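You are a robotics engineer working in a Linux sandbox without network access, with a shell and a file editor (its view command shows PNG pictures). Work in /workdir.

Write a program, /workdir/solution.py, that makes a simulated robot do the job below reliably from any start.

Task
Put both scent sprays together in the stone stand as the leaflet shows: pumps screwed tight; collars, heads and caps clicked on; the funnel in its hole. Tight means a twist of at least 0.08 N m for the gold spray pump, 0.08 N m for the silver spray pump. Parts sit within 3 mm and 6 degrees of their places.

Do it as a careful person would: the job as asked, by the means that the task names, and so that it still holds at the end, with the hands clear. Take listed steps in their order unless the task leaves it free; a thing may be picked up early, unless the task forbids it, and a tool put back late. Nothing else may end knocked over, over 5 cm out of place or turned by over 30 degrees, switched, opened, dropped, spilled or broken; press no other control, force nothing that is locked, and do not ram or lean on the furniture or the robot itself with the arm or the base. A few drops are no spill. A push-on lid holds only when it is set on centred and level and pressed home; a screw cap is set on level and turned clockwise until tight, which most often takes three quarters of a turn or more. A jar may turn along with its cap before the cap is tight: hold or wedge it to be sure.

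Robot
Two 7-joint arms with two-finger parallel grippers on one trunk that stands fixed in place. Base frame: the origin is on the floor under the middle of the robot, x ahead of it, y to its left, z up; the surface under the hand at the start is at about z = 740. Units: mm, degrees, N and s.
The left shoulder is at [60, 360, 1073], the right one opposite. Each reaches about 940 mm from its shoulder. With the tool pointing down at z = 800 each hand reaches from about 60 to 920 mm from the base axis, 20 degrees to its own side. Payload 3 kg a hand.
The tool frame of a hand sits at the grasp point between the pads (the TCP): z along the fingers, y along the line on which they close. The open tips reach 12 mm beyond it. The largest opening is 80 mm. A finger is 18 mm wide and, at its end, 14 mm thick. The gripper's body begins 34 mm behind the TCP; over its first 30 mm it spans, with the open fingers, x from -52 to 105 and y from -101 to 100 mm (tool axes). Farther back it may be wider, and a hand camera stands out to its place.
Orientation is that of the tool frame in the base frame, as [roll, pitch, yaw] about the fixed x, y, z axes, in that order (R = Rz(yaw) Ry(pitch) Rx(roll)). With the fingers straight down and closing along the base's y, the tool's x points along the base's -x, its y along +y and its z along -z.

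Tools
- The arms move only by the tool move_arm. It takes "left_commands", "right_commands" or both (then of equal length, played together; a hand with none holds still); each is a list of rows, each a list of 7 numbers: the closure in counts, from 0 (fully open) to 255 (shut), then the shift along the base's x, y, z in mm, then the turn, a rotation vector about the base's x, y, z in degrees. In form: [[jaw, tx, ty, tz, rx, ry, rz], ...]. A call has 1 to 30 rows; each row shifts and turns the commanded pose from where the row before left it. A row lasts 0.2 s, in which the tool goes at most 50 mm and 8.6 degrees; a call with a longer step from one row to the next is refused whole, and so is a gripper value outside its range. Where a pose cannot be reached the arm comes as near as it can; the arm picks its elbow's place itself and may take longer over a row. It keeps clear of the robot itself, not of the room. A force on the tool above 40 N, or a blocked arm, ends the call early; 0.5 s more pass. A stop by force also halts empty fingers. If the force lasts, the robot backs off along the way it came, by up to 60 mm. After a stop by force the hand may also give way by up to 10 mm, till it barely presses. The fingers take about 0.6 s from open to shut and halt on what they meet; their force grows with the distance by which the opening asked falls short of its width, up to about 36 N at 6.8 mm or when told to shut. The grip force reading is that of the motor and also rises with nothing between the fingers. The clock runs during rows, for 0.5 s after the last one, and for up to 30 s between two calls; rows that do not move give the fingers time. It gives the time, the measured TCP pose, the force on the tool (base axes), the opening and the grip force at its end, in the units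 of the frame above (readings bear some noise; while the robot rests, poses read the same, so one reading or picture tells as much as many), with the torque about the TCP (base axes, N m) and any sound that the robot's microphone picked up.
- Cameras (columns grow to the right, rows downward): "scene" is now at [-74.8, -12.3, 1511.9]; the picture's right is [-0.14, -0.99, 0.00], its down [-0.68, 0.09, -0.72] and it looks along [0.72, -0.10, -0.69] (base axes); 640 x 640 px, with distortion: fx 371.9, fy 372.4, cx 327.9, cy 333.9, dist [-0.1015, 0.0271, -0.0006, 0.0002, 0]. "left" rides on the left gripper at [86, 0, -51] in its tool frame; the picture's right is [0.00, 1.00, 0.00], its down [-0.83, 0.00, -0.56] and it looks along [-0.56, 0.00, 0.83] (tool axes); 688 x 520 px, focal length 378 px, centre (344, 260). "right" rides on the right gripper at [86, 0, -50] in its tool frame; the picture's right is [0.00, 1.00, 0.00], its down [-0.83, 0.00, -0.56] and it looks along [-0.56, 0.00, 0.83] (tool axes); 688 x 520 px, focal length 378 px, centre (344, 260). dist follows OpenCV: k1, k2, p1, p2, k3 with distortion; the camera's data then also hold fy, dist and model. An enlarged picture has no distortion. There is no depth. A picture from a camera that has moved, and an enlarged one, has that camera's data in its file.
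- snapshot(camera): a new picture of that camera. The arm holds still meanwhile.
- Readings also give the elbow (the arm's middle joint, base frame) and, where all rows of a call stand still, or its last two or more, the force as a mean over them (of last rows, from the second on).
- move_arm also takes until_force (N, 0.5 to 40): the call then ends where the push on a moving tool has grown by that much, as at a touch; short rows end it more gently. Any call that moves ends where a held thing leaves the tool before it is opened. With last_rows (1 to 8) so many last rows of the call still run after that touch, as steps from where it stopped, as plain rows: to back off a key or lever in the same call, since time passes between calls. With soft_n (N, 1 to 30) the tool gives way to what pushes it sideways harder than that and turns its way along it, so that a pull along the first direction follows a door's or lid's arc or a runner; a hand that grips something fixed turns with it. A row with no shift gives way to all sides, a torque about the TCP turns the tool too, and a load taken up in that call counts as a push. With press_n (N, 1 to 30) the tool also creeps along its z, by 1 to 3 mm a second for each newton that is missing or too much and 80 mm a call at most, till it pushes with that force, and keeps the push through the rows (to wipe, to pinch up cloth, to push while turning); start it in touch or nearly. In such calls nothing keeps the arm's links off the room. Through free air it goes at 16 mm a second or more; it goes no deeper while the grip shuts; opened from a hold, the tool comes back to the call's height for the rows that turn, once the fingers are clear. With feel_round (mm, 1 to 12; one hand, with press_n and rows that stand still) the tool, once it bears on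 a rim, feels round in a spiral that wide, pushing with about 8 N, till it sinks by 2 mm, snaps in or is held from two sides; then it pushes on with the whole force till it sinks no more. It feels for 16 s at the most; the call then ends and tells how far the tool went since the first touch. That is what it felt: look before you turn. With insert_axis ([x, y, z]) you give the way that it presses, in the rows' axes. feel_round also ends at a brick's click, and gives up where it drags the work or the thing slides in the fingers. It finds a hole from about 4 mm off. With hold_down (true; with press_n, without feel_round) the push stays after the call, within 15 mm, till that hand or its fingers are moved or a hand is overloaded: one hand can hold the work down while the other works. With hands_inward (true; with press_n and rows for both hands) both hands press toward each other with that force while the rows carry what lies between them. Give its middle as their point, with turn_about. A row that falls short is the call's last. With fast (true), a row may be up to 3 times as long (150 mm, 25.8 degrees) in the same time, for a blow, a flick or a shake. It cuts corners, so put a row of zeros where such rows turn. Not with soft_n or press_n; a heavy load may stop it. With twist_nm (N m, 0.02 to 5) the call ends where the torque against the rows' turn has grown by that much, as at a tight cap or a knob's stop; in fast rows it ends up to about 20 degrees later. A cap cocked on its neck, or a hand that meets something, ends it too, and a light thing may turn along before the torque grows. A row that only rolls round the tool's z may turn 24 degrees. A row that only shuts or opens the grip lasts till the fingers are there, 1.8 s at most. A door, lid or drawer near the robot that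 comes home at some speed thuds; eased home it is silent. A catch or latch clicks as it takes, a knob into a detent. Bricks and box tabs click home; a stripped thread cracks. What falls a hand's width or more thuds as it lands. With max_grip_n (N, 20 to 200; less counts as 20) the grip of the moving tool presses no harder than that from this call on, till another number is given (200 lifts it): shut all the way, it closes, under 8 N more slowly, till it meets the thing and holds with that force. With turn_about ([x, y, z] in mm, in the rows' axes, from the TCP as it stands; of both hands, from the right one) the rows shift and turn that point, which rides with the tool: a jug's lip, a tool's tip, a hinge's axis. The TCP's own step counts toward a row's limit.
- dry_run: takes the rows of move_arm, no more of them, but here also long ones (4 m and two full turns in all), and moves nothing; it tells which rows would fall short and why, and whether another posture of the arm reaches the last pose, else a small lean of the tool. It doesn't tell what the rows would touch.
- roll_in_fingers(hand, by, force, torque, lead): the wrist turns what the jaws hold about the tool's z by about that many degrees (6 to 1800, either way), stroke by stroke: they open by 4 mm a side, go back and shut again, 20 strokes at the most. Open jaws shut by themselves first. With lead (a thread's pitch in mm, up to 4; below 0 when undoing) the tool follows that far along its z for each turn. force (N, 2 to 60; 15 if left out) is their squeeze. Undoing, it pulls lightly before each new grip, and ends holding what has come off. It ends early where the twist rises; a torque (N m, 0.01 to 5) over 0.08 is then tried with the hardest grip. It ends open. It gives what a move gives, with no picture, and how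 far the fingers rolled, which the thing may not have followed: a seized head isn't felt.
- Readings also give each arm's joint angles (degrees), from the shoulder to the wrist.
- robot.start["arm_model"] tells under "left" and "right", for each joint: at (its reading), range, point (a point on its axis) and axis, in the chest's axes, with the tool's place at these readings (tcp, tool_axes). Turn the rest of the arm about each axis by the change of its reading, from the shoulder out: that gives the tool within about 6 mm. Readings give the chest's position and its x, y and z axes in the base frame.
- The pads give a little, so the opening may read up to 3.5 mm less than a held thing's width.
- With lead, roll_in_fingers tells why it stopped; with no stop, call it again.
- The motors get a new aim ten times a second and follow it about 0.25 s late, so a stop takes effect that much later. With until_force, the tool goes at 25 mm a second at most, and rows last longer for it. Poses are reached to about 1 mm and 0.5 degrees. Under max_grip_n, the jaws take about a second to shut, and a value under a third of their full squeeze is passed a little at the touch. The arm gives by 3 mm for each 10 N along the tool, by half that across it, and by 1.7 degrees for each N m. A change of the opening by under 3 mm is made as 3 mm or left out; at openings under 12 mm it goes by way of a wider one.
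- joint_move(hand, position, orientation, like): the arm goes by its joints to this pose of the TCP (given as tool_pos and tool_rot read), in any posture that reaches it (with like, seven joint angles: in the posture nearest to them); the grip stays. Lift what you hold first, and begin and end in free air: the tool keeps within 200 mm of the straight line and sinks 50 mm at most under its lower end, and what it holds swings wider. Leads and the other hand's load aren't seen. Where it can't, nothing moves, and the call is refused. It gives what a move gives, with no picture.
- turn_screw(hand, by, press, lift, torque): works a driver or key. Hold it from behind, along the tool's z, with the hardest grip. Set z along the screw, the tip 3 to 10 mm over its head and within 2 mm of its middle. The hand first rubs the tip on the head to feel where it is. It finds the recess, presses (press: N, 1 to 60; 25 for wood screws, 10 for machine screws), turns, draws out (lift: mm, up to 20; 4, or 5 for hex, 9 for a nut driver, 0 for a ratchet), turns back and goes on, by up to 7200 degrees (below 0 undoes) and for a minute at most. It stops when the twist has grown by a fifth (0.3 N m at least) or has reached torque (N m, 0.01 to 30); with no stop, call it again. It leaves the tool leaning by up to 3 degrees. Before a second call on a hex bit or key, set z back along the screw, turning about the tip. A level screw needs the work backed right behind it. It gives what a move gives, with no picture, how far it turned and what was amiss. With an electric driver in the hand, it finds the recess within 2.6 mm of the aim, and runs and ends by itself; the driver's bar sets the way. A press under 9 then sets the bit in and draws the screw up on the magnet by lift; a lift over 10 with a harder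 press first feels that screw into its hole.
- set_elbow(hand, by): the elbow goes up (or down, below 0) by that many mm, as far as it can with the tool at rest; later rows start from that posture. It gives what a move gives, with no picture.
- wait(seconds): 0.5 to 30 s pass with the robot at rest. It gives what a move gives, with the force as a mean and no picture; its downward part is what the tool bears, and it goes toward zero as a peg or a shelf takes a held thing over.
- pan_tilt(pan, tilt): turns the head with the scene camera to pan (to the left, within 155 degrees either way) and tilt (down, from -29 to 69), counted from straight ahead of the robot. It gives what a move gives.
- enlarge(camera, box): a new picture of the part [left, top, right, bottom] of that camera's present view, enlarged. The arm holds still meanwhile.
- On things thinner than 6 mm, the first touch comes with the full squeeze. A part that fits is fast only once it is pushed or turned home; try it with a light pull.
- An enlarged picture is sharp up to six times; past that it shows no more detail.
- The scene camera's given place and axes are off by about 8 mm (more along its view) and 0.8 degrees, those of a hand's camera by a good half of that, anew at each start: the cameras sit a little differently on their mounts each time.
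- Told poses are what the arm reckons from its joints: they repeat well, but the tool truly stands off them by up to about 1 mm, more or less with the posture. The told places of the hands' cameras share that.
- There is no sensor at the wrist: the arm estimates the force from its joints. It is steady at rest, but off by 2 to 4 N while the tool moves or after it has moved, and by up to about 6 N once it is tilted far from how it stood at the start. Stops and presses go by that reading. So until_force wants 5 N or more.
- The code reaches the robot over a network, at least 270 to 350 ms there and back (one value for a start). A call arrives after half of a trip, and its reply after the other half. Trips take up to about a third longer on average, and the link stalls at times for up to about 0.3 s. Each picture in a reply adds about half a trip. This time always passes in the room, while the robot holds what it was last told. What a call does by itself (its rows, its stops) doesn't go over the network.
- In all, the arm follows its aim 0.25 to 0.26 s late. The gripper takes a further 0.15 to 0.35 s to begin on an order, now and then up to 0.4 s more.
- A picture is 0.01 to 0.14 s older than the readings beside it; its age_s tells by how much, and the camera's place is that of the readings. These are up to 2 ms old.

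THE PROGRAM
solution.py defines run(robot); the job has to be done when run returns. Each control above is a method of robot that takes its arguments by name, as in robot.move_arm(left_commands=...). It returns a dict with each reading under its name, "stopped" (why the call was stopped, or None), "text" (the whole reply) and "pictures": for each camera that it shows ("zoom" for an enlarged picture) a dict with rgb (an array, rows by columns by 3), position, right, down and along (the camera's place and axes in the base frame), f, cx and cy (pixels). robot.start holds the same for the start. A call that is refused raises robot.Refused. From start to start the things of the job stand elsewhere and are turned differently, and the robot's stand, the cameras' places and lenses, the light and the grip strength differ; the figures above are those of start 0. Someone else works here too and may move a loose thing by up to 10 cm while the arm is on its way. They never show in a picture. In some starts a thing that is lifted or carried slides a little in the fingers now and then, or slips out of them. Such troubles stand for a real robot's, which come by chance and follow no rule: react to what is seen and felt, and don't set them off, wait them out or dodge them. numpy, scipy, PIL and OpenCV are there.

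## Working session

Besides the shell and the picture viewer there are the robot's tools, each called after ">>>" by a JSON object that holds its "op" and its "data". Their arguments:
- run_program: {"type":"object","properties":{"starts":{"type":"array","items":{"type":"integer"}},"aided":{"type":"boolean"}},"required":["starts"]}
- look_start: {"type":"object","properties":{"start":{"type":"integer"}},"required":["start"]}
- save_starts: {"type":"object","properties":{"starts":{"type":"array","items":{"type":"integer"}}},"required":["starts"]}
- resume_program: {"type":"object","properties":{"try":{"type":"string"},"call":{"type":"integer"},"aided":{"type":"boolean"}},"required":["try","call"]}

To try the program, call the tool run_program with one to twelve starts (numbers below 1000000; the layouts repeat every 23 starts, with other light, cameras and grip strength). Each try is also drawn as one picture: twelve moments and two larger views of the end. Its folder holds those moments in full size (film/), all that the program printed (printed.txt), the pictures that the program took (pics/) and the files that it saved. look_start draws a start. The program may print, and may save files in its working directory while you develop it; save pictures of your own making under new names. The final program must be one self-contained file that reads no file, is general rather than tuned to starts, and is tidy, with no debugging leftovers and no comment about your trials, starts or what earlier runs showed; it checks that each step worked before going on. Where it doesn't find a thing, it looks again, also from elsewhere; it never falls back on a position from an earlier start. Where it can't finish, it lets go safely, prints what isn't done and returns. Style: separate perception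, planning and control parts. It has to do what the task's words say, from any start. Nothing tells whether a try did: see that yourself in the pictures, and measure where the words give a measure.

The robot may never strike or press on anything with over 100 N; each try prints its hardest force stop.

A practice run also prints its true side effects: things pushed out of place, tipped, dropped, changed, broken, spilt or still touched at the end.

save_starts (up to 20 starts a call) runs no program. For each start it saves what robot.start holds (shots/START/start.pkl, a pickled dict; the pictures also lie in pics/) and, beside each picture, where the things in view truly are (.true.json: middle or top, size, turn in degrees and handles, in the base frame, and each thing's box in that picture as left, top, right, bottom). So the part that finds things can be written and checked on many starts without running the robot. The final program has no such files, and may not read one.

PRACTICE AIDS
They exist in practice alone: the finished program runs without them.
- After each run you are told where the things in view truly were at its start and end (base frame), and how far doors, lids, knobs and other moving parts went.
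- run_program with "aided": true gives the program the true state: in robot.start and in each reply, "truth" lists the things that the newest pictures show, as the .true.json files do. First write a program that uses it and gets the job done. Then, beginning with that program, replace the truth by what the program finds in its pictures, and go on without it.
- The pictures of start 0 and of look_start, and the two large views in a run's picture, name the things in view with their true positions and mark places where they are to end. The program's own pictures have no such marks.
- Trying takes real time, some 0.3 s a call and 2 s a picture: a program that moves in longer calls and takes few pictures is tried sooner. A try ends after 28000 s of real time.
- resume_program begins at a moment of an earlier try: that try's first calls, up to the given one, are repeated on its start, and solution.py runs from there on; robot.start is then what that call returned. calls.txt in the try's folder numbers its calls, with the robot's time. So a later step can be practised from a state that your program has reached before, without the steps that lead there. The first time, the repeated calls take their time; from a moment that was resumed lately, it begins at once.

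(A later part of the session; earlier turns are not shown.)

```bash
cd /workdir && cat src/00_head.py src/10_shapes.py src/15_things.py
```

```text
"""Puts two scent sprays together in their stone stand, as the leaflet shows.

The file has five parts:
  1. Shapes      what the things and the hand look like
  2. Perception  finds things in pictures by fitting these shapes to edges
  3. Planning    chooses arm, grip and way so that nothing is hit
  4. Control     moves the arms
  5. The job     the steps of the leaflet, each of them checked

Lengths are in mm and angles in degrees. A pose is a 4 x 4 matrix.
"""
import copy
import functools
import itertools
import math
from dataclasses import dataclass

import cv2
import numpy as np
from numpy.linalg import inv as inverse
from scipy.optimize import least_squares
from scipy.spatial import ConvexHull
from scipy.spatial.transform import Rotation


# =============================================================================
# 1. Shapes
# =============================================================================

UP = np.array([0.0, 0.0, 1.0])


def pose(position=(0, 0, 0), rotation=None):
    matrix = np.eye(4)
    matrix[:3, 3] = position
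    if rotation is not None:
        matrix[:3, :3] = rotation
    return matrix


def turn(vector):
    """The rotation matrix of a rotation vector."""
    return cv2.Rodrigues(np.radians(np.asarray(vector, float)))[0]


def turn_between(start, end):
    """The rotation vector that takes one orientation to another."""
    return Rotation.from_matrix(end[:3, :3] @ start[:3, :3].T).as_rotvec(degrees=True)


def spun(angle):
    return pose(rotation=turn([0, 0, angle]))


def nudged(matrix, change):
    """A pose shifted by change[:3] and turned about its origin by change[3:]."""
    return pose(matrix[:3, 3] + change[:3], turn(change[3:]) @ matrix[:3, :3])


def apply(matrix, points):
    return np.asarray(points, float) @ matrix[:3, :3].T + matrix[:3, 3]


def heading(vector):
    return math.degrees(math.atan2(vector[1], vector[0]))


def lean_of(matrix):
    """How far a thing's axis is from upright."""
    return math.degrees(math.acos(np.clip(matrix[2, 2], -1, 1)))


def wrapped(angle, period=360):
    return (angle + period / 2) % period - period / 2


def ring(radius, z, count=48, x=0.0):
    angles = np.linspace(0, 2 * np.pi, count, endpoint=False)
    return np.column_stack([x + radius * np.cos(angles), radius * np.sin(angles), np.full(count, z)])


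def along_line(start, end, spacing):
    """Evenly spaced points of a line, and its direction at each of them."""
    start, end = np.asarray(start, float), np.asarray(end, float)
    length = np.linalg.norm(end - start)
    count = max(1, round(length / spacing))
    shares = (np.arange(count) + 0.5) / count
    return start + shares[:, None] * (end - start), np.tile((end - start) / length, (count, 1))


class Piece:
    """A convex solid, given by its corners."""

    def __init__(self, corners):
        self.hull = ConvexHull(corners)
        self.corners = self.hull.points[self.hull.vertices]
        self.planes = np.unique(self.hull.equations.round(5), axis=0)

    def edges(self):
        """Each edge: its two ends and the normals of the faces that meet there."""
        normals = self.hull.equations[:, :3]
        for face, (corners, others) in enumerate(zip(self.hull.simplices, self.hull.neighbors)):
            for k, other in enumerate(others):
                if face < other and normals[face] @ normals[other] < 0.99999:
                    yield *self.hull.points[np.delete(corners, k)], normals[face], normals[other]

    def distance(self, points):
        """About how far outside the piece the points lie; below zero inside."""
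        return (points @ self.planes[:, :3].T + self.planes[:, 3]).max(axis=-1)

    def hides(self, points, eye, margin):
        """Whether the piece, grown by a margin, lies between the points and the eye."""
        at_point = points @ self.planes[:, :3].T + self.planes[:, 3] - margin
        rate = self.planes[:, :3] @ eye + self.planes[:, 3] - margin - at_point
        crossing = -at_point / np.where(np.abs(rate) < 1e-9, 1e-9, rate)
        enter = np.where(rate <= -1e-9, crossing, 0).max(axis=1)
        leave = np.where(rate > -1e-9, crossing, 1).min(axis=1)
        return np.maximum(enter, 0) < np.minimum(leave, 1)


def lathe(*profile):
    """A round piece from its (radius, height) pairs."""
    return Piece(np.vstack([ring(radius, z) for radius, z in profile]))


def spaced(reach, step):
    """Values a step apart, as far as 'reach' to either side of zero."""
    return step * np.arange(-round(reach / step), round(reach / step) + 1)


def grid(*values):
    """All combinations of the values, one in each row."""
    return np.stack(np.meshgrid(*values, indexing="ij"), axis=-1).reshape(-1, len(values)).astype(float)


def block(xs, ys, zs, rounding=0.0):
    corners = grid(*[(low + rounding, high - rounding) for low, high in (xs, ys, zs)])
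    ways = grid(*[(-1, -0.4, 0, 0.4, 1)] * 3)
    ways = ways[np.abs(ways).max(axis=1) == 1]
    ways /= np.linalg.norm(ways, axis=1, keepdims=True)
    return Piece((corners[:, None] + rounding * ways).reshape(-1, 3) if rounding else corners)


def loft(*sections):
    """A piece from its level sections, each given as (xs, ys, z)."""
    return Piece(np.vstack([rectangle(*section) for section in sections]))


def prism(outline, ys):
    """A piece from its (x, z) outline."""
    return Piece([(x, y, z) for x, z in outline for y in ys])


def rectangle(xs, ys, z):
    return np.array([[xs[0], ys[0], z], [xs[1], ys[0], z], [xs[1], ys[1], z], [xs[0], ys[1], z]], float)


def loop(points, normal=None):
    """A closed line drawn on a flat face or, with no normal given, round a cylinder."""
    return [(a, b, a * (1, 1, 0) / np.linalg.norm(a[:2]) if normal is None else normal)
            for a, b in zip(points, np.roll(points, -1, axis=0))]


class Shape:
    """Convex pieces and the lines on their faces, as points that may show as edges."""

    def __init__(self, pieces, lines=(), spacing=1.5):
        self.pieces, self.lines = pieces, lines
        edges = [(*edge, edge[2] @ edge[3] < 0.75) for piece in pieces for edge in piece.edges()]
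        edges += [(a, b, normal, normal, True) for a, b, normal in lines]
        samples = [(point, tangent, *faces) for a, b, *faces in edges if math.dist(a, b) > 0.15 * spacing
                   for point, tangent in zip(*along_line(a, b, spacing))]
        self.points, self.tangents, self.normals, self.other_normals, self.sharp = map(np.array, zip(*samples))
        self.corners = np.vstack([piece.corners for piece in pieces] or [self.points])
        self.middle = (self.corners.min(axis=0) + self.corners.max(axis=0)) / 2
        self.radius = np.linalg.norm(self.corners - self.middle, axis=1).max()

    def visible(self, eye):
        """The indices of the edge points that show from an eye (in the shape's frame)."""
        rays = eye - self.points
        rays /= np.linalg.norm(rays, axis=1, keepdims=True)
        one, other = (rays * self.normals).sum(axis=1), (rays * self.other_normals).sum(axis=1)
        index = np.flatnonzero((one * other < 0) | ((np.minimum(one, other) > 0.12) & self.sharp))
        return index[~self.hides(self.points[index], eye, -0.15)]

    def hides(self, points, eye, margin):
        """Whether the shape, grown by a margin, lies between the points and the eye."""
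        rays, to_middle = points - eye, self.middle - eye
        shares = np.clip(rays @ to_middle / (rays * rays).sum(axis=1), 0, 1)
        near = np.linalg.norm(shares[:, None] * rays - to_middle, axis=1) < self.radius + 2 * max(margin, 0)
        hidden = np.zeros(len(points), bool)
        if near.any():
            for piece in self.pieces:
                hidden[near] |= piece.hides(points[near], eye, margin)
        return hidden


def skin(pieces, spacing):
    """Points about a spacing apart all over the surface of some pieces."""
    points = []
    for piece in pieces:
        for corners in piece.hull.points[piece.hull.simplices]:
            shares = grid(*[np.linspace(0, 1, 2 + int(np.ptp(corners, axis=0).max() / spacing * 2))] * 2)
            points.append(corners[0] + shares[shares.sum(axis=1) < 1.001] @ (corners[1:] - corners[0]))
    points = np.vstack(points)
    _, first = np.unique((points / spacing).round(), axis=0, return_index=True)
    return np.vstack([points[first]] + [piece.corners for piece in pieces if len(piece.corners) < 20])


def joined(members, spacing=1.5):
    """One shape made of several (shape, pose) pairs."""
    return Shape([Piece(apply(place, piece.corners)) for shape, place in members for piece in shape.pieces],
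                 [(*apply(place, [a, b]), place[:3, :3] @ normal)
                  for shape, place in members for a, b, normal in shape.lines], spacing)


# Each thing's frame has its origin in the middle of its foot, with z up its axis.
POCKET_PLACES, POCKET_SIDES, POCKET_FLOOR = (-52.0, 18.0), np.array([-17.8, 17.8]), 8.0
HOLE_PLACE, STAND_HEIGHT, RACK_HEIGHT, SPOUT = 70.0, 26.0, 57.5, 15.0

STAND = Shape([block((-95, 95), (-36, 36), (0, STAND_HEIGHT))],
              [line for x in POCKET_PLACES for line in loop(rectangle(x + POCKET_SIDES, POCKET_SIDES, STAND_HEIGHT), UP)]
              + loop(ring(3.6, STAND_HEIGHT, 16, HOLE_PLACE), UP), spacing=3)
RACK = Shape([block((-80, 80), (-20, 20), (0, RACK_HEIGHT))], spacing=3)
LEAFLET = Shape([prism([(-96, 5), (53, 265), (96, 0), (-92, 0)], (-210, 210))],
                loop(apply(pose((-96, 0, 5), turn([0, -60.2, 0])), rectangle((22, 68), (-196, -74), 0.2)),
                     turn([0, -60.2, 0]) @ UP), spacing=6)
FLACON = Shape([block((-17, 17), (-17, 17), (0, 62), rounding=2.2), lathe((7, 62), (7, 74))], spacing=2)
PUMP = Shape([lathe((1.5, 0), (1.5, 40)), lathe((1.5, 40), (3.25, 43), (3.25, 50)),
              lathe((10.5, 50), (10.5, 63.1), (9, 64.1)), lathe((2, 64.1), (2, 72.3), (1.4, 73))])
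COLLAR = Shape([lathe((17, 0), (17, 4)), lathe((13.65, 4), (13.65, 15))],
               loop(ring(10.95, 15), UP) + loop(ring(10.95, 0), -UP))
HEAD = Shape([lathe((7, 0), (7, 15), (6, 16))], loop(ring(2.3, 0, 16), -UP), spacing=1)
CAP = Shape([lathe((17, 0), (17, 35), (15, 37))], loop(ring(17, 5)) + loop(ring(14, 0), -UP))
FUNNEL = Shape([lathe((3, 0), (3, 15)), lathe((3, 15), (15, 28), (15, 36))], loop(ring(14.2, 36), UP))

# The hand in the tool frame. A finger is given with its pad's face at y = 0.
PAD_MIDDLE, PAD_HALF = 2.2, 8.75
FINGER = Shape([prism([(-9, -7), (9, -7), (9, 9), (7, 11.5), (-7, 11.5), (-9, 9)], (0, 14.3)),
                loft(((-9.5, 9.5), (8, 15.5), -7), ((-12, 12), (21, 31), -35))], spacing=4)
PALM = Shape([loft(((-18, 18), (-101, 101), -34), ((-27, 27), (-103, 103), -60), ((-32, 32), (-103, 103), -112)),
              block((-53, -25), (-17, 17), (-84, -44))], spacing=20)
HAND_BODY = PALM.pieces + [prism([(90, -50), (112, -75), (92, -92), (70, -66)], (-17, 17)),    # the camera
                           prism([(25, -90), (25, -106), (85, -84), (78, -70)], (-12, 12))]    # its bracket
FINGER_LINES = np.array([[(-8.47, 0.49, -6.86), (-8.76, 7.47, -6.9)], [(-7, 7.96, -7.29), (9, 7.97, -7.28)],
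                         [(8.73, 9.42, -6.03), (8.76, 9.42, 6.47)], [(7.27, 1.03, 9.39), (7.6, 9.02, 9.32)],
                         [(-8.77, 0.09, -6.39), (-8.71, 0, -0.99)], [(9.21, 8.44, -8.32), (10.88, 21.22, -30.28)],
                         [(-8.77, 8.33, -8.17), (-11.5, 21.52, -30.07)], [(9, 16.15, -8.19), (11.51, 28.37, -30.14)]])


def finger_poses(opening):
    """Where the two fingers are in the tool frame."""
    return [spun(angle) @ pose((0, opening / 2, 0)) for angle in (0, 180)]


def finger_marks(opening):
    """The fingers' lines that a hand's camera sees, in the tool frame."""
    return Shape([], [(*((line + (0, opening / 2, 0)) * (1, side, 1)), np.array([1.0, 0, 0]))
                      for line in FINGER_LINES for side in (1, -1)], spacing=0.8)


TABLE = 740.0
WORK_AREA = np.array([[260.0, -660.0], [1060.0, 660.0]])


@dataclass(frozen=True)
class Kind:
    """What is known beforehand of a kind of thing."""
    shape: Shape
    hub: float              # height of the middle of its coloured bulk
    step: float             # how finely to search for it
    leans: tuple = (0,)     # how its axis can lean when it rests on a flat top
    period: float = 0       # the turn about its axis after which it looks the same; 0 if round
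    zones: tuple = ()       # (from, to, width): where along its axis it can be gripped
    free: float = 0         # over its seat by this much, it is clear of everything
    entry: float = 0        # over its seat by this much, it may catch on a rim
    loose: float = 0        # over its seat by this much at most, it has gone in
    landing: float = 0      # over its seat by this much, it is let go
    fastening: str = "rest"


KINDS = {
    "leaflet": Kind(LEAFLET, 130, 8, period=360),
    "stand": Kind(STAND, 20, 4, period=360),
    "rack": Kind(RACK, 35, 5, period=180),
    "flacon": Kind(FLACON, 34, 2.5, (0, 90), 90, ((24, 58, 34),), free=18, entry=18, loose=2),
    "pump": Kind(PUMP, 57, 1.8, (90, 80), 0, ((50, 63, 21),),
                 free=61, entry=21, loose=7, landing=4, fastening="screw"),
    "collar": Kind(COLLAR, 7, 1.5, (0, 107, 180), 0, ((4, 15, 27.3), (0, 4, 34)),
                   free=24, entry=15, loose=9, fastening="click"),
    "head": Kind(HEAD, 9, 1.0, (0, 90, 180), 0, ((0, 15, 14),), free=8, entry=7, loose=8, fastening="click"),
    "cap": Kind(CAP, 21, 2.0, (0, 90, 180), 0, ((3, 35, 34),), free=30, entry=11, loose=7, fastening="click"),
    "funnel": Kind(FUNNEL, 31, 1.5, (67, 180), 0, ((28, 36, 30),), free=15, entry=15, loose=2),
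}


def resting(kind, xy, level, yaw, lean):
    """The pose of a thing that rests on a level with its hub over xy."""
    rotation = turn([0, 0, yaw]) @ turn([0, lean, 0])
    hub = rotation[:, 2] * kind.hub
    return pose((xy[0] - hub[0], xy[1] - hub[1], level - (kind.shape.corners @ rotation[2]).min()), rotation)


class Thing:
    """Something in the room. Its pose is kept relative to what carries it, if anything does."""

    def __init__(self, shape, carrier=None, offset=None):
        self.shape, self.carrier, self.offset = shape, carrier, offset

    @property
    def known(self):
        return self.offset is not None and (self.carrier is None or self.carrier.known)

    @property
    def pose(self):
        return self.offset if self.carrier is None else self.carrier.pose @ self.offset

    def put(self, place, carrier=None):
        self.carrier = carrier
        self.offset = place if carrier is None else inverse(carrier.pose) @ place

    def rides_on(self, other):
        return self.carrier is not None and (self.carrier is other or self.carrier.rides_on(other))


class Item(Thing):
    """A thing of the job. A part has a seat: a position on its base."""

    def __init__(self, name, colour, base=None, seat=None):
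        self.name, self.colour, self.kind = name, colour, KINDS[name.split()[-1]]
        super().__init__(self.kind.shape)
        self.base, self.seat = base, seat
        self.last_seen = None
        self.locked = False     # it was heard to snap or felt to be tight, or needs neither
        self.fastened = False   # and was then seen in its place

    @property
    def hub(self):
        return apply(self.pose, (0, 0, self.kind.hub))

    @property
    def top(self):
        return apply(self.pose, self.shape.corners)[:, 2].max()

    @property
    def bottom(self):
        return apply(self.pose, self.shape.corners)[:, 2].min()

    @property
    def goal(self):
        return self.base.pose @ pose(self.seat)

    def off_seat(self):
        """How far it is beside its seat, how far above it, and how much it leans."""
        miss = self.pose[:3, 3] - self.goal[:3, 3]
        return math.hypot(*miss[:2]), miss[2], lean_of(self.pose)

    def is_on_seat(self):
        """Whether it has gone into or onto its seat, fastened or not."""
        beside, above, lean = self.off_seat()
        return beside < 2.5 and -3 < above < self.kind.loose + 1.5 and lean < 12

    def lose(self):
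        if self.known:
            self.last_seen = self.hub
        self.carrier = self.offset = None


class World:
    """The things on the table. The parts are listed in the order of the leaflet's steps."""

    def __init__(self):
        self.leaflet, self.rack, self.stand = Item("leaflet", None), Item("rack", "gold"), Item("stone stand", "grey")
        pink = Item("pink flacon", "red", self.stand, (POCKET_PLACES[0], 0, POCKET_FLOOR))
        blue = Item("blue flacon", "blue", self.stand, (POCKET_PLACES[1], 0, POCKET_FLOOR))
        self.parts = [pink, blue]
        for kind, height in (("pump", 13), ("collar", 62), ("head", 79)):
            self.parts += [Item("gold " + kind, "gold", pink, (0, 0, height)),
                           Item("silver " + kind, "grey", blue, (0, 0, height))]
        self.parts += [Item("red cap", "red", pink, (0, 0, 66)), Item("blue cap", "blue", blue, (0, 0, 66)),
                       Item("funnel", "grey", self.stand, (HOLE_PLACE, 0, STAND_HEIGHT - SPOUT))]
        self.items = [self.leaflet, self.rack, self.stand] + self.parts

    def known(self):
        return [item for item in self.items if item.known]

    def with_riders(self, item):
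        return [item] + [other for other in self.items if other.rides_on(item)]

    def whole(self, item):
        """The shape of a thing together with all that sits on it."""
        members = [(item.shape, pose())]
        for rider in self.with_riders(item)[1:]:
            members.append((rider.shape, rider.offset if rider.carrier is item else rider.carrier.offset @ rider.offset))
        return joined(members, max(item.kind.step / 1.6, 1.5)) if members[1:] else item.shape
```

```bash
cd /workdir && cat src/30_plan.py
```

```text
# =============================================================================
# 3. Planning
# =============================================================================
# The fingers always close along a level line, so five numbers give a hand's pose: x, y, z, yaw
# and tilt. At yaw 0 the camera is on the robot's side; a tilt over 0 lowers the camera.

DOWN = np.diag([-1.0, 1.0, -1.0])
YAWS = np.arange(0.0, 360.0, 15.0)
FINGER_SKIN, PALM_SKIN = skin(FINGER.pieces, 4.5), skin(HAND_BODY, 11)
BALL = 62 * np.vstack([ring(0.7, -0.7, 8), ring(0.97, -0.25, 12), -UP])
EYE = np.array([86.0, 0.0, -51.0])
REST = np.array([380.0, 520, 1050, 10, 0])


def hand_axes(yaw, tilt):
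    return Rotation.from_euler("yz", np.stack([-tilt, yaw], axis=-1), degrees=True).as_matrix() @ DOWN


def hand_pose(spec):
    return pose(spec[:3], hand_axes(spec[3], spec[4]))


def raised(spec, by):
    return spec + (0, 0, by, 0, 0)


def difference(specs, other):
    change = specs - other
    change[..., 3:] = wrapped(change[..., 3:])
    return change


class Reach:
    """What an arm can reach, roughly. Only a dry run tells for sure."""

    def __init__(self, side):
        self.sign = 1 if side == "left" else -1
        self.shoulder = np.array([60.0, 360.0 * self.sign, 1073.0])
        self.rest = self.on_side(REST)

    def on_side(self, spec):
        """A pose given for the left hand, mirrored for the right one."""
        return self.unwound(spec * (1, self.sign, 1, self.sign, 1))

    def twist(self, specs):
        """How far the last joint is from the middle of its range."""
        bearing = np.degrees(np.arctan2(specs[..., 1] - self.shoulder[1], specs[..., 0] - self.shoulder[0]))
        return wrapped(specs[..., 3] - bearing + 45 * self.sign), bearing - 45 * self.sign

    def unwound(self, specs):
        """The same poses, with yaws between which the last joint can turn."""
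        specs = np.array(specs, float)
        specs[..., 3] = sum(self.twist(specs))
        return specs

    def joints(self, specs):
        """The places of the hand's root and of the wrist."""
        along = hand_axes(specs[:, 3], specs[:, 4])[:, :, 2]
        root = specs[:, :3] - 207 * along
        inward = self.shoulder - root
        inward -= along * (inward * along).sum(axis=1, keepdims=True)
        return root, root + 88 * inward / np.linalg.norm(inward, axis=1, keepdims=True)

    def effort(self, specs):
        """A cost that grows as the arm nears the end of its reach, of a joint's range or a straight wrist."""
        span = self.joints(specs)[1] - self.shoulder
        stretch, twist = np.linalg.norm(span, axis=1), np.abs(self.twist(specs)[0])
        outward = span[:, :2] / np.linalg.norm(span[:, :2], axis=1, keepdims=True)
        along = hand_axes(specs[:, 3], specs[:, 4])[:, :, 2]
        forearm_dip = 12 + np.degrees(np.arccos(np.minimum((393 ** 2 + stretch ** 2 - 327 ** 2) / (786 * stretch), 1))
                                      - np.arcsin(span[:, 2] / stretch))
        bend = np.degrees(np.arctan2(-along[:, 2], (along[:, :2] * outward).sum(axis=1))) - forearm_dip
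        cost = twist / 300 + sum(np.maximum(excess, 0) ** 2
                                 for excess in ((stretch - 560) / 90, (twist - 90) / 45, (20 - bend) / 12))
        return np.where((stretch < 712) & (stretch > 300) & (twist < 152) & (bend > -15), cost, np.inf)

    def underside(self, specs):
        """Points on the underside of the wrist and the forearm."""
        root, wrist = self.joints(specs)
        centres = [(2 * root + specs[:, :3]) / 3 + (0, 0, 12), root, wrist]
        centres += [wrist + share * (self.shoulder - wrist) for share in (0.1, 0.2)]
        return np.concatenate([centre[:, None] + BALL for centre in centres], axis=1)


class Relief:
    """The height of the things over each point of the table, with margins of three widths round them."""

    CELL, ORIGIN, CELLS = 2.0, np.array([150.0, -800.0]), (520, 800)

    def __init__(self, things, exact=()):
        heights, exact_heights = self.heights(things), self.heights(exact)
        self.tight, self.safe, self.roomy = (
            np.maximum(cv2.dilate(heights, cv2.getStructuringElement(cv2.MORPH_ELLIPSE, (cells, cells))), exact_heights)
            for cells in (3, 7, 17))

    def heights(self, things):
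        heights = np.full(self.CELLS, TABLE, np.float32)
        for piece, place in [(piece, thing.pose) for thing in things for piece in thing.shape.pieces]:
            corners = self.cells(apply(place, piece.corners))
            cells = grid(*[np.arange(max(low - 1, 0), min(high + 2, count))
                           for low, high, count in zip(corners.min(axis=0), corners.max(axis=0), self.CELLS)])
            normals = piece.planes[:, :3] @ place[:3, :3].T
            outside = (self.ORIGIN + (cells + 0.5) * self.CELL - place[:2, 3]) @ normals[:, :2].T + piece.planes[:, 3]
            outside -= np.linalg.norm(normals[:, :2], axis=1)
            upward = normals[:, 2] > -1e-3
            limits = place[2, 3] - outside / np.where(upward, np.maximum(normals[:, 2], 1e-3), normals[:, 2])
            top, bottom = limits[:, upward].min(axis=1), limits[:, ~upward].max(axis=1)
            index = tuple(cells[top > bottom].astype(int).T)
            heights[index] = np.maximum(heights[index], np.minimum(top[top > bottom], apply(place, piece.corners)[:, 2].max()))
        return heights

    def cells(self, points):
        return np.clip(((points[..., :2] - self.ORIGIN) / self.CELL).astype(int), 0, np.array(self.CELLS) - 1)

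    def gap(self, points, heights):
        """How high the lowest of each set of points is over one of the three maps."""
        cells = self.cells(points)
        return (points[..., 2] - heights[cells[..., 0], cells[..., 1]]).min(axis=-1)

    def free_places(self, count):
        """Places on the table that are far from all things and lie between the arms."""
        room = self.CELL * cv2.distanceTransform((self.tight <= TABLE).astype(np.uint8), cv2.DIST_L2, 3)
        places = grid(np.arange(360, 740, 20), spaced(340, 20))
        rooms = room[tuple(self.cells(places).T)]
        merit = np.where(rooms > 60, np.minimum(rooms, 130) - np.linalg.norm(places - (500, 0), axis=1) / 5, -np.inf)
        chosen = []
        while len(chosen) < count and np.isfinite(merit.max()):
            chosen.append(places[merit.argmax()])
            merit[np.linalg.norm(places - chosen[-1], axis=1) < 90] = -np.inf
        return chosen


def in_room(specs, points):
    """Points of the tool frame, in the room, for each of several hand poses."""
    return points @ hand_axes(specs[:, 3], specs[:, 4]).swapaxes(1, 2) + specs[:, None, :3]


def finger_skins(opening):
    return np.vstack([apply(place, FINGER_SKIN) for place in finger_poses(opening)])


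@dataclass
class Grip:
    """How a part lies in the hand."""
    origin: np.ndarray  # the part's origin in the tool frame
    slant: float        # the hand's tilt when the part is upright
    width: float
    cost: float = 0.0
    spin: float = 0.0   # how far a square part is turned against the hand

    @classmethod
    def of_held(cls, part, width):
        axis, side = part.offset[:3, 2], part.offset[:3, 1]
        slant = math.degrees(math.atan2(-axis[0], -axis[2]))
        spin = heading(turn([0, -slant, 0]) @ DOWN @ side) if part.kind.period else 0
        return cls(part.offset[:3, 3], slant, width, spin=wrapped(spin, 90))

    def specs(self, facings):
        """The hand's poses that put the part as the facings say."""
        yaw, tilt = facings[:, 3] - self.spin, wrapped(self.slant - facings[:, 4])
        return np.column_stack([facings[:, :3] - hand_axes(yaw, tilt) @ self.origin, yaw, tilt])


def facings_of(kind, place, yaws=YAWS):
    """The ways for a hand to face a part, in rows of: its origin, the yaw, its lean that way, a cost."""
    axis = place[:3, 2]
    if 20 < lean_of(place) < 160:
        yaws = heading(axis) + np.array([0.0, 180.0])
    elif kind.period:
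        yaws = heading(place[:3, 0]) + np.arange(0.0, 360.0, kind.period)
    leans = np.degrees(np.arctan2(axis[0] * np.cos(np.radians(yaws)) + axis[1] * np.sin(np.radians(yaws)), axis[2]))
    return np.column_stack([np.tile(place[:3, 3], (len(yaws), 1)), yaws, leans, np.zeros(len(yaws))])


def facing_near(kind, place, yaw):
    facings = facings_of(kind, place, np.array([yaw]))
    return facings[[np.abs(wrapped(facings[:, 3] - yaw)).argmin()]]


@functools.cache
def grips_of(kind):
    """All grips in which the pads bear well on a part and nothing else of the hand touches it."""
    grips, surface = [], skin(kind.shape.pieces, 3.5)
    for (low, high, width), slant in itertools.product(kind.zones, spaced(172.5, 7.5)):
        axes = turn([0, -slant, 0]) @ DOWN
        pads = grid((0, 3, -3, 5.5, -5.5), [0], np.arange(low - 4.25, high + 8, max(1.5, (high - low) / 8)))
        origins = PAD_MIDDLE * UP - pads @ axes
        line = (np.linspace(low, high, 40)[:, None] * UP) @ axes + origins[:, None] - PAD_MIDDLE * UP
        borne = (np.abs(line).max(axis=2) < PAD_HALF - 0.7).mean(axis=1) * (high - low)
        best = min(high - low, 2 * PAD_HALF - 1.4)
        for pad, origin, length in zip(pads, origins, borne):
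            points = surface @ axes + origin
            at_finger = np.column_stack([points[:, 0], np.abs(points[:, 1]) - width / 2 - 1.2, points[:, 2]])
            if (length > 0.5 * best and all(piece.distance(at_finger).min() > 0.6 for piece in FINGER.pieces)
                    and all(piece.distance(points).min() > 4 for piece in HAND_BODY)):
                cost = 3 * max(1 - length / best, 0) + abs(pad[0]) / 4 + abs(pad[2] - high + PAD_HALF) / 40
                grips.append(Grip(origin, slant, width, cost + 3 * (high - low < 6)))
    return grips


def pinches_of(part):
    """Rough grips round a part's hub and the facings for them, for where no proper grip has room."""
    width = 1.4 * part.kind.zones[0][2]
    grips = [Grip(PAD_MIDDLE * UP - lift * UP @ hand_axes(0, tilt), tilt, width, lift / 3)
             for tilt in spaced(45, 15) for lift in (0, 2.5, 5)]
    surface = apply(part.pose, skin(part.shape.pieces, 2)) - part.hub
    facings = []
    for yaw in YAWS:
        points = surface @ turn([0, 0, yaw])
        across = 2 * np.abs(points[np.abs(points[:, 0]) < PAD_HALF + 1, 1]).max()
        facings += [[*part.hub, yaw, 0, 8 * across / width - 5]] * int(across < width)
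    return grips, np.reshape(facings, (-1, 6))


@dataclass
class Move:
    """One way to take a part somewhere. 'start' is None if it is held already, 'end' if it stays."""
    arm: object
    grip: Grip
    start: np.ndarray
    end: np.ndarray
    aim: str    # "seat", "stopover", or "away" in a rough grip

    def grip_pose(self, part):
        """The hand's pose for this grip, with the part where it was last seen."""
        if self.aim == "away":
            return self.grip.specs(np.array([[*part.hub, self.start[3], 0, 0]]))[0]
        return self.grip.specs(facing_near(part.kind, part.pose, self.start[3]))[0]


class Planner:
    SPREAD, LET_GO, CLEARANCE = 15.0, 9.0, 16.0

    def __init__(self, world, arms):
        self.world, self.arms = world, arms

    def relief(self, part=None):
        """The things in the way of a hand that works on a part. Its own flacon needs no margin."""
        others = [item for item in self.world.known() if item is not part]
        own = self.world.with_riders(part.base) if part and part.base.base else []
        return Relief([item for item in others if item not in own], [item for item in others if item in own])

    def crowding(self, relief, specs, opening, target, spare):
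        """The cost of hand poses that are near to things, or from which a target can't be seen."""
        cost = np.full(len(specs), np.inf)
        fingers = in_room(specs, finger_skins(opening + 2 * spare))
        free = np.flatnonzero(relief.gap(fingers, relief.tight) > 1.2 + spare)
        palm = in_room(specs[free], PALM_SKIN)
        near = np.minimum(relief.gap(fingers[free], relief.roomy), relief.gap(palm, relief.roomy) - 8) < 0
        eyes = in_room(raised(specs[free], 12), EYE[None])
        sight = eyes + np.linspace(0, 0.7, 16)[:, None] * (target[free, None] - eyes)
        cost[free] = near + 3 * (relief.gap(sight, relief.tight) < 0)
        cost[free[relief.gap(palm, relief.safe) < 2 + spare]] = np.inf
        return cost

    def cheapest_pose(self, relief, grip, facings, opening, focus, barred, spare=0.0):
        """For each arm, the cost of its best pose with this grip, and that pose."""
        specs = grip.specs(facings)
        usable = np.abs(specs[:, 4]) < 63
        specs, facings = specs[usable], facings[usable]
        best = {arm: (np.inf, None) for arm in barred}
        if not len(specs):
            return best
        costs = facings[:, 5] + (specs[:, 4] / 30) ** 2
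        costs += self.crowding(relief, specs, opening, facings[:, :3] + focus * UP, spare)
        for arm in barred:
            total = costs + arm.reach.effort(specs) + np.linalg.norm(arm.reach.unwound(specs) - arm.spec, axis=1) / 1500
            total[relief.gap(arm.reach.underside(specs), relief.roomy) < 0] = np.inf
            for spec in barred[arm]:
                total[(np.abs(difference(specs, spec)) < (30, 30, 30, 20, 10)).all(axis=1)] = np.inf
            best[arm] = total.min(), arm.reach.unwound(specs[total.argmin()])
        return best

    def cheapest_move(self, part, aim, grips, starts, ends, barred):
        """The best of these grips, from one of the first facings to one of the second.

        'barred' holds the arms to choose from, each with the poses that it is known not to reach.
        """
        kind, relief = part.kind, self.relief(part)
        sides = [facings for facings in (starts, ends) if facings is not None]

        def bound(grip):
            return grip.cost + sum((f[:, 5] + (wrapped(grip.slant - f[:, 4]) / 30) ** 2).min() for f in sides)

        best_cost, best = 30.0, None
        for grip in sorted(grips, key=bound):
            if bound(grip) + 0.5 > best_cost:
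                break
            picks = places = {arm: (0.0, None) for arm in barred}
            if starts is not None:
                picks = self.cheapest_pose(relief, grip, starts, grip.width + self.SPREAD, kind.hub, barred)
            if ends is not None and min(cost for cost, _ in picks.values()) < np.inf:
                places = self.cheapest_pose(relief, grip, ends, grip.width + self.LET_GO, kind.entry, barred,
                                            spare=-1.0 if starts is None else 1.0)
            for arm in barred:
                cost = grip.cost + picks[arm][0] + places[arm][0]
                if cost < best_cost:
                    best_cost, best = cost, Move(arm, grip, picks[arm][1], places[arm][1], aim)
        return best

    def stopovers(self, part):
        """Facings for a part at free places, from which it gets to its seat more easily."""
        kind, rows = part.kind, []
        seat_arms = [arm for arm in self.arms if math.dist(arm.reach.shoulder[:2], part.goal[:2, 3]) < 790] or self.arms
        leans = {lean: lean / 30 for lean in kind.leans if lean != 180}
        leans.update({105: 5.0, 20: 2.0} if 0 in leans else {105: 5.0})
        for place, (lean, cost) in itertools.product(self.relief(part).free_places(4), leans.items()):
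            if lean < max(lean_of(part.pose), min(leans)) + 20:
                for yaw in YAWS:
                    next_grip = np.array([[*place, TABLE + 20, yaw, -min(lean, 45)]])
                    onward = min(arm.reach.effort(next_grip if lean > 20 else next_grip * (1, 1, 1, 0, 0))[0]
                                 for arm in seat_arms)
                    origin = resting(kind, place, TABLE, yaw, lean)[:3, 3]
                    rows += [[*origin, yaw, lean, cost + onward], [*origin, yaw + 180, -lean, cost + onward]]
        rows = np.array(rows).reshape(-1, 6)
        return rows[np.isfinite(rows[:, 5])]

    def options(self, part):
        """What may be done with a part, best first: the aim, the grips, and the facings to start and end with."""
        kind, held = part.kind, part.carrier in self.arms
        grips = [Grip.of_held(part, part.carrier.opening + 1)] if held else grips_of(kind)
        starts = None if held else facings_of(kind, part.pose)
        if part.carrier is part.base:
            yield "seat", grips, starts, None
            return
        yield "seat", grips, starts, facings_of(kind, part.goal @ pose(kind.landing * UP))
        yield "stopover", grips, starts, self.stopovers(part)
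        if not held:
            height = part.hub[2] - part.bottom + TABLE
            ends = [[*place, height, yaw, 0, 0] for place in self.relief(part).free_places(4) for yaw in YAWS]
            yield "away", *pinches_of(part), np.array(ends)

    def plan(self, part, aims=("seat", "stopover", "away")):
        """The next move for a part, or None."""
        barred = {arm: [] for arm in ([part.carrier] if part.carrier in self.arms else self.arms)}
        for aim, grips, starts, ends in self.options(part):
            possible = aim in aims and all(facings is None or len(facings) for facings in (starts, ends))
            for _ in range(25 * possible):
                move = self.cheapest_move(part, aim, grips, starts, ends, barred)
                if move is None:
                    break
                out_of_reach = self.first_out_of_reach(part, move)
                if out_of_reach is None:
                    return move
                barred[move.arm].append(out_of_reach)
        return None

    def first_out_of_reach(self, part, move):
        """Tries a move in a dry run. Gives its start or its end, if the arm wouldn't get there."""
        arm, way = move.arm, [move.arm.spec]
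        other = next(one for one in self.arms if one is not arm)
        load = apply(part.offset, part.shape.corners) if part.carrier is arm else None
        for spec, hover in ((move.start, 55), (move.end, part.kind.free + 14)):
            if spec is not None:
                leeway = (0, 0, 0, 0, math.copysign(3, spec[4]))
                way += [*self.route(arm, way[-1], raised(spec, hover), part, load), spec + leeway, spec]
                if not arm.can_follow(way[1:], other):
                    return spec
                load = apply(inverse(hand_pose(spec)) @ part.pose, part.shape.corners) if spec is move.start else None
        return None

    def route(self, arm, start, goal, part=None, load=None):
        """A way through free air for a hand that may carry a part (as points in the tool frame): up and across."""
        relief = Relief([item for item in self.world.known() if load is None or item is not part])
        goal = arm.reach.unwound(goal)
        specs = np.linspace(start, goal, 2 + int(np.linalg.norm((goal - start) * (1, 1, 0, 2, 2)) / 10))
        specs[:, 2] = TABLE
        points = np.vstack([finger_skins(arm.opening), finger_skins(45), PALM_SKIN,
                            finger_skins(80) if load is None else load])
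        level = TABLE + self.CLEARANCE - min(relief.gap(in_room(specs, points), relief.roomy).min(),
                                             relief.gap(arm.reach.underside(specs), relief.roomy).min())
        return [raised(spec, max(level - spec[2], 0)) for spec in (start, goal)]
```

```bash
cd /workdir && cat src/40_arm.py
```

```text
# =============================================================================
# 4. Control
# =============================================================================

class Setback(Exception):
    """A step didn't go as planned; the job goes on from what is seen next."""


class Arm:
    """One arm with its gripper. Every move starts from the pose last read."""

    known, carrier = True, None

    def __init__(self, robot, side):
        self.robot, self.side, self.reach = robot, side, Reach(side)
        self.jaw, self.sounds = 0, []
        self.read(robot.start)

    def read(self, reply):
        axes = Rotation.from_euler("xyz", reply[self.side + "_tool_rot"], degrees=True).as_matrix()
        self.pose = pose(reply[self.side + "_tool_pos"], axes)
        self.opening = reply[self.side + "_gripper_width"]
        self.sounds.append(str(reply.get("heard", "")))
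        return reply

    def rides_on(self, _):
        return False

    @property
    def spec(self):
        yaw = heading(self.pose[:3, 1]) - 90
        tilt = math.degrees(math.atan2(-self.pose[2, 0], -self.pose[2, 2]))
        return self.reach.unwound([*self.pose[:3, 3], yaw, tilt])

    def hand(self):
        return [Thing(FINGER, self, place) for place in finger_poses(self.opening)] + [Thing(PALM, self, pose())]

    def rows(self, specs, step, turn_step=7.0):
        rows, here, start = [], self.pose, self.spec
        for goal in specs:
            count = math.ceil(max(math.dist(start[:3], goal[:3]) / step, math.dist(start[3:], goal[3:]) / turn_step, 1))
            for there in map(hand_pose, np.linspace(start, goal, count + 1)[1:]):
                rows.append([self.jaw, *(there - here)[:3, 3].tolist(), *turn_between(here, there).tolist()])
                here = there
            start = goal
        return rows

    def run(self, rows, **options):
        """Plays rows. Gives why they were stopped, or None."""
        for first in range(0, len(rows), 30):
            reply = self.read(self.robot.move_arm(**{self.side + "_commands": rows[first:first + 30]}, **options))
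            if reply["stopped"]:
                if "left the tool" in reply["stopped"]:
                    raise Setback("it slipped out of the fingers")
                return reply["stopped"]
        return None

    def can_follow(self, specs, other=None):
        """Whether the hand gets to these poses, once the other one has made way."""
        own, aside = self.rows(specs, 400, 40), other.rows([other.reach.rest], 600, 90) if other else []
        commands = {self.side + "_commands": [[self.jaw] + 6 * [0]] * len(aside) + own}
        if other:
            commands[other.side + "_commands"] = aside + [[other.jaw] + 6 * [0]] * len(own)
        return len(own + aside) <= 30 and "every row is in reach" in self.robot.dry_run(**commands)

    def untangle(self):
        """Rises and goes by the joints to a posture like the first one."""
        self.rise(max(1020 - self.pose[2, 3], 1), 30)
        start = self.robot.start
        try:
            self.read(self.robot.joint_move(hand=self.side, position=start[self.side + "_tool_pos"],
                                            orientation=start[self.side + "_tool_rot"],
                                            like=start[self.side + "_joint angles"]))
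        except self.robot.Refused as refusal:
            raise Setback(f"the {self.side} arm finds no way back") from refusal

    def move(self, *specs, step=40.0):
        """Moves through free air."""
        specs = [self.reach.unwound(spec) for spec in specs]
        stopped = self.run(self.rows(specs, step))
        if stopped or math.dist(self.pose[:3, 3], specs[-1][:3]) > 6:
            raise Setback(f"the {self.side} hand didn't get there ({stopped or 'out of reach'})")

    def feel_to(self, spec, step=4.0):
        """Moves slowly, as far as a touch. Tells whether there was one."""
        spec = self.reach.unwound(spec)
        if math.dist(spec[:3], self.spec[:3]) < 1.8:    # tiny moves come out about twice as long as asked
            spec[:3] = (spec[:3] + self.spec[:3]) / 2
        return self.run(self.rows([spec], step), until_force=7) is not None

    def lower(self, by, step):
        """Goes straight down, as far as a touch. Tells whether there was one."""
        count = math.ceil(by / step)
        return self.run([[self.jaw, 0, 0, -by / count, 0, 0, 0]] * count, until_force=7) is not None

    def rise(self, by, step=12.0):
        count = math.ceil(by / step)
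        return self.run([[self.jaw, 0, 0, by / count, 0, 0, 0]] * count)

    def open_to(self, width):
        self.jaw = round(255 * min(max(1 - width / 80, 0), 1))
        self.run([[self.jaw, 0, 0, 0, 0, 0, 0]])

    def press(self, force, rows=8, **options):
        """Pushes straight down."""
        return self.run([[self.jaw, 0, 0, 0, 0, 0, 0]] * rows, press_n=force, insert_axis=[0, 0, -1], **options)

    def screw(self, angle, torque):
        """Turns what the fingers hold, clockwise from above. Tells whether the twist rose to the torque."""
        reply = self.read(self.robot.roll_in_fingers(hand=self.side, by=angle, force=20, torque=torque,
                                                     lead=math.copysign(2, angle)))
        self.jaw = round(255 * (1 - self.opening / 80))
        return "torque asked" in str(reply["stopped"])

    def heard(self, sound):
        return any(sound in entry for entry in self.sounds)
```

```bash
cd /workdir && cat src/50_job.py
```

```text
# =============================================================================
# 5. The job
# =============================================================================

TIGHT = 0.13    # N m: well over the 0.08 that is asked for
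LOOKOUTS = np.array([[540, 190, 1040, 0, 8], [430, 150, 1040, 0, -8], [660, 330, 1040, -10, 0], [520, 380, 1000, 20, -5],
                     [620, 40, 1040, -40, 0], [400, 60, 1000, -50, -15], [640, 420, 960, -70, 10]], float)


class Job:
    def __init__(self, robot):
        self.world = World()
        self.arms = [Arm(robot, side) for side in ("left", "right")]
        self.cameras = {arm: Camera(arm, self.world) for arm in self.arms}
        self.planner = Planner(self.world, self.arms)

    # ---- getting about

    def travel(self, arm, goal):
        """Takes a hand over the goal, and as far down to it as is free. The other hand makes way."""
        for other in self.arms:
            if other is not arm and math.dist(other.spec[:3], other.reach.rest[:3]) > 20:
                self.fly(other, other.reach.rest)
        self.fly(arm, goal)

    def fly(self, arm, goal):
        part = self.held_by(arm)
        load = apply(part.offset, part.shape.corners) if part else None
        way = self.planner.route(arm, arm.spec, goal, part, load)
        if not arm.can_follow(way):
            arm.untangle()
            way = self.planner.route(arm, arm.spec, goal, part, load)
        if way[0][2] > arm.spec[2] + 3:
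            arm.rise(way[0][2] - arm.spec[2], 15)
        if not part:
            arm.jaw = 0
        arm.move(way[1])

    def held_by(self, arm):
        return next((part for part in self.world.parts if part.carrier is arm), None)

    # ---- looking

    def prepare(self):
        """Calibrates both cameras on their fingers and takes a first look."""
        for arm, camera in self.cameras.items():
            for lookout in LOOKOUTS[1:4]:
                if camera.calibrate():
                    break
                arm.move(arm.reach.on_side(lookout))
            camera.overview()

    def survey(self):
        """Looks over the table, from one place after another, till nothing is missing."""
        lost = [item.last_seen for item in self.world.items if not item.known and item.last_seen is not None]
        views = [(arm, arm.reach.on_side(lookout)) for lookout in LOOKOUTS for arm in self.arms]
        if lost:
            views.sort(key=lambda view: math.dist(view[1][:2] + (60, 0), lost[0][:2]))
        for arm, lookout in views:
            if all(item.known for item in self.world.items):
                return
            if not any(self.held_by(other) for other in self.arms if other is not arm):
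                try:
                    self.travel(arm, lookout)
                except Setback as setback:
                    print(setback)
                self.cameras[arm].scan(self.cameras[arm].overview())

    def look_for(self, arm, item):
        """Finds a thing anew from where the hand is, and looks again till it keeps its place."""
        camera = self.cameras[arm]
        for _ in range(4):
            item.lose()
            camera.scan(camera.view())
            if not item.known:
                break
            for _ in range(2):
                moved = camera.track(item)
                if moved is not None and moved < 1.5:
                    return
        raise Setback(f"the {item.name} isn't where it was")

    # ---- the steps for one part

    def approach(self, part):
        """Takes a hand over a part and looks at it, till the plan fits what is seen. Gives that plan."""
        for _ in range(4):
            move = self.planner.plan(part)
            if move is None:
                raise Setback("there is no way to take it")
            self.travel(move.arm, raised(move.start, part.top + 45 - move.start[2]))
            expected = move.grip_pose(part)
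            if part.carrier is part.base:
                self.inspect(move.arm, part)
            else:
                self.look_for(move.arm, part)
            change = difference(move.grip_pose(part), expected)
            if np.linalg.norm(change[:3]) < 6 and np.abs(change[3:]).max() < 5:
                return move
        raise Setback("it keeps lying otherwise than planned")

    def take(self, part, move):
        """Grips a part as planned."""
        arm, camera, seated = move.arm, self.cameras[move.arm], part.carrier is part.base
        arm.open_to(move.grip.width + Planner.SPREAD)
        arm.move(raised(move.grip_pose(part), part.top + 22 - move.grip_pose(part)[2]), step=20)
        for _ in range(3):
            touched = arm.feel_to(move.grip_pose(part))
            if touched and arm.spec[2] > move.grip_pose(part)[2] + 2:
                raise Setback("the fingers met something on the way down")
            if not seated and camera.track(part) is None:
                raise Setback("it isn't between the fingers")
            miss = move.grip_pose(part) - arm.spec
            if np.linalg.norm(miss[:3]) < 1.2 or touched:
                break
        arm.open_to(0)
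        if not (0.6 * move.grip.width if move.aim == "away" else move.grip.width - 4) < arm.opening < move.grip.width + 1.5:
            raise Setback(f"the fingers shut to {arm.opening} mm, not on the part")
        place = part.pose.copy()
        place[:3, 3] -= arm.pose[:3, 1] * ((part.hub - arm.pose[:3, 3]) @ arm.pose[:3, 1])
        part.put(place, arm)
        arm.sounds.clear()

    def deliver(self, arm, part):
        """Carries a held part over its seat, if this hand can put it there. Gives the hand's yaw, or None."""
        camera = self.cameras[arm]
        for _ in range(3):
            move = self.planner.plan(part, ["seat"]) if self.world.stand.known else None
            if move is None:
                return None
            self.travel(arm, raised(move.end, part.kind.free + 14))
            view, goal, offset = camera.view(), part.goal, part.offset
            if camera.track(self.world.stand, view) is None:
                self.find_stand(arm)
            elif not camera.measure_held(part, camera.view_of(apply(part.pose, part.shape.corners), 14)):
                return None
            elif (math.dist(goal[:3, 3], part.goal[:3, 3]) < 5 and math.dist(offset[:3, 3], part.offset[:3, 3]) < 3
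                  and np.linalg.norm(turn_between(offset, part.offset)) < 5):
                return move.end[3] + move.grip.spin
        return None

    def find_stand(self, arm):
        self.world.stand.lose()
        self.survey()

    def line_up(self, arm, part, yaw, height, tolerance):
        """Holds a part over its seat, correcting by pictures that show both."""
        camera = self.cameras[arm]
        for _ in range(5):
            spec = Grip.of_held(part, arm.opening).specs(facing_near(part.kind, part.goal, yaw))[0]
            if arm.feel_to(raised(spec, height)):
                arm.rise(4)
            view = camera.view_of_seat(part)
            if not camera.measure_held(part, view):
                raise Setback("it can't be made out between the fingers")
            if not camera.track_seat(part, view.with_moved(part)):
                raise Setback("its seat isn't where it was")
            beside, above, lean = part.off_seat()
            if beside < tolerance and abs(above - height) < 1.5 and lean < 1.5:
                return

    def insert(self, arm, part, yaw):
        """Lowers a part onto its seat and clicks it on, if it is of that kind."""
        kind = part.kind
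        if kind.free > kind.entry:
            self.line_up(arm, part, yaw, kind.free + 4, 1.0)
        for attempt in range(4):
            self.line_up(arm, part, yaw, kind.entry + 3, 0.45)
            arm.lower(part.off_seat()[1] + 1.5, 1.5)
            if part.off_seat()[1] > kind.loose:
                arm.press(8, rows=5)
            if part.off_seat()[1] > (min(kind.loose, 5) if attempt else kind.loose):
                arm.press(10, feel_round=2.5)
            if part.off_seat()[1] < kind.loose and (kind.fastening != "click" or self.click(arm, part)):
                return
            arm.rise(kind.entry + 4 - part.off_seat()[1], 4)
        raise Setback("it doesn't go in")

    def click(self, arm, part):
        """Presses a held part till it snaps on. Tells whether it is home."""
        for force in (18, 30):
            if not arm.heard("snap"):
                arm.press(force)
        arm.press(2, rows=5)
        part.locked = arm.heard("snap")
        return part.locked or part.off_seat()[1] < 1.5

    def tighten(self, arm, part):
        part.locked = any(arm.screw(720, TIGHT) for _ in range(3))

    def let_go(self, arm, part, base=None):
        """Opens the fingers and lifts the hand off."""
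        part.put(part.pose, base)
        arm.open_to(arm.opening + Planner.LET_GO + 1)
        arm.rise(max(part.top + 20 - arm.pose[2, 3], 10), 8)

    def set_down(self, arm, part, spec=None):
        """Puts a held part down at a free place."""
        if spec is None:
            move = self.planner.plan(part, ["stopover"]) if self.world.stand.known else None
            places = self.planner.relief(part).free_places(1) or [part.hub[:2]]
            spec = move.end if move else arm.spec + (*(places[0] - part.hub[:2]), 0, 0, 0)
        self.travel(arm, spec)
        arm.lower(part.bottom - TABLE + 1.5, 3)
        self.let_go(arm, part)

    def inspect(self, arm, part):
        """Looks whether a part is on its seat, and how high."""
        camera = self.cameras[arm]
        view = camera.view_of_seat(part)
        camera.track_seat(part, view)
        if not camera.measure_seated(part, view) or not part.is_on_seat():
            part.lose()
            self.world.stand.lose()
            raise Setback("it isn't on its seat")

    def advance(self, part):
        """Takes a part one move nearer to being fastened on its seat."""
        self.survey()
        if not (part.known and self.world.stand.known):
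            raise Setback("it or the stand isn't found")
        move = self.approach(part)
        arm, was_seated = move.arm, part.carrier is part.base
        self.take(part, move)
        if move.aim != "seat":
            return self.set_down(arm, part, move.end)
        if not was_seated:
            yaw = self.deliver(arm, part)
            if yaw is None:
                return self.set_down(arm, part)
            part.locked = part.kind.fastening == "rest"
            self.insert(arm, part, yaw)
        elif part.kind.fastening == "screw":
            self.tighten(arm, part)
        elif part.kind.fastening == "click":
            part.locked |= self.click(arm, part)
        self.let_go(arm, part, part.base)
        self.inspect(arm, part)
        _, above, lean = part.off_seat()
        if part.locked and above < 2.8 and lean < 4:
            part.fastened, part.offset = True, pose(part.seat)

    def recover(self):
        """Gets both hands empty and into free air."""
        for arm in self.arms:
            part = self.held_by(arm)
            if part:
                arm.open_to(0)
                if arm.opening < 5:
                    part.lose()
                else:
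                    self.set_down(arm, part)
            elif arm.jaw == 255:
                arm.open_to(arm.opening + Planner.SPREAD)

    def assemble(self, part):
        for _ in range(14):
            try:
                self.recover()
                self.advance(part)
            except Setback as setback:
                print(f"{part.name}: {setback}")
            if part.fastened:
                return True
        return False

    def run(self):
        self.prepare()
        all(self.assemble(part) for part in self.world.parts)
        self.recover()
        for arm in self.arms:
            self.fly(arm, arm.reach.rest)
        undone = [part.name for part in self.world.parts if not part.fastened]
        print("Not done: " + ", ".join(undone) if undone else "Both sprays are put together.")


def run(robot):
    Job(robot).run()
```

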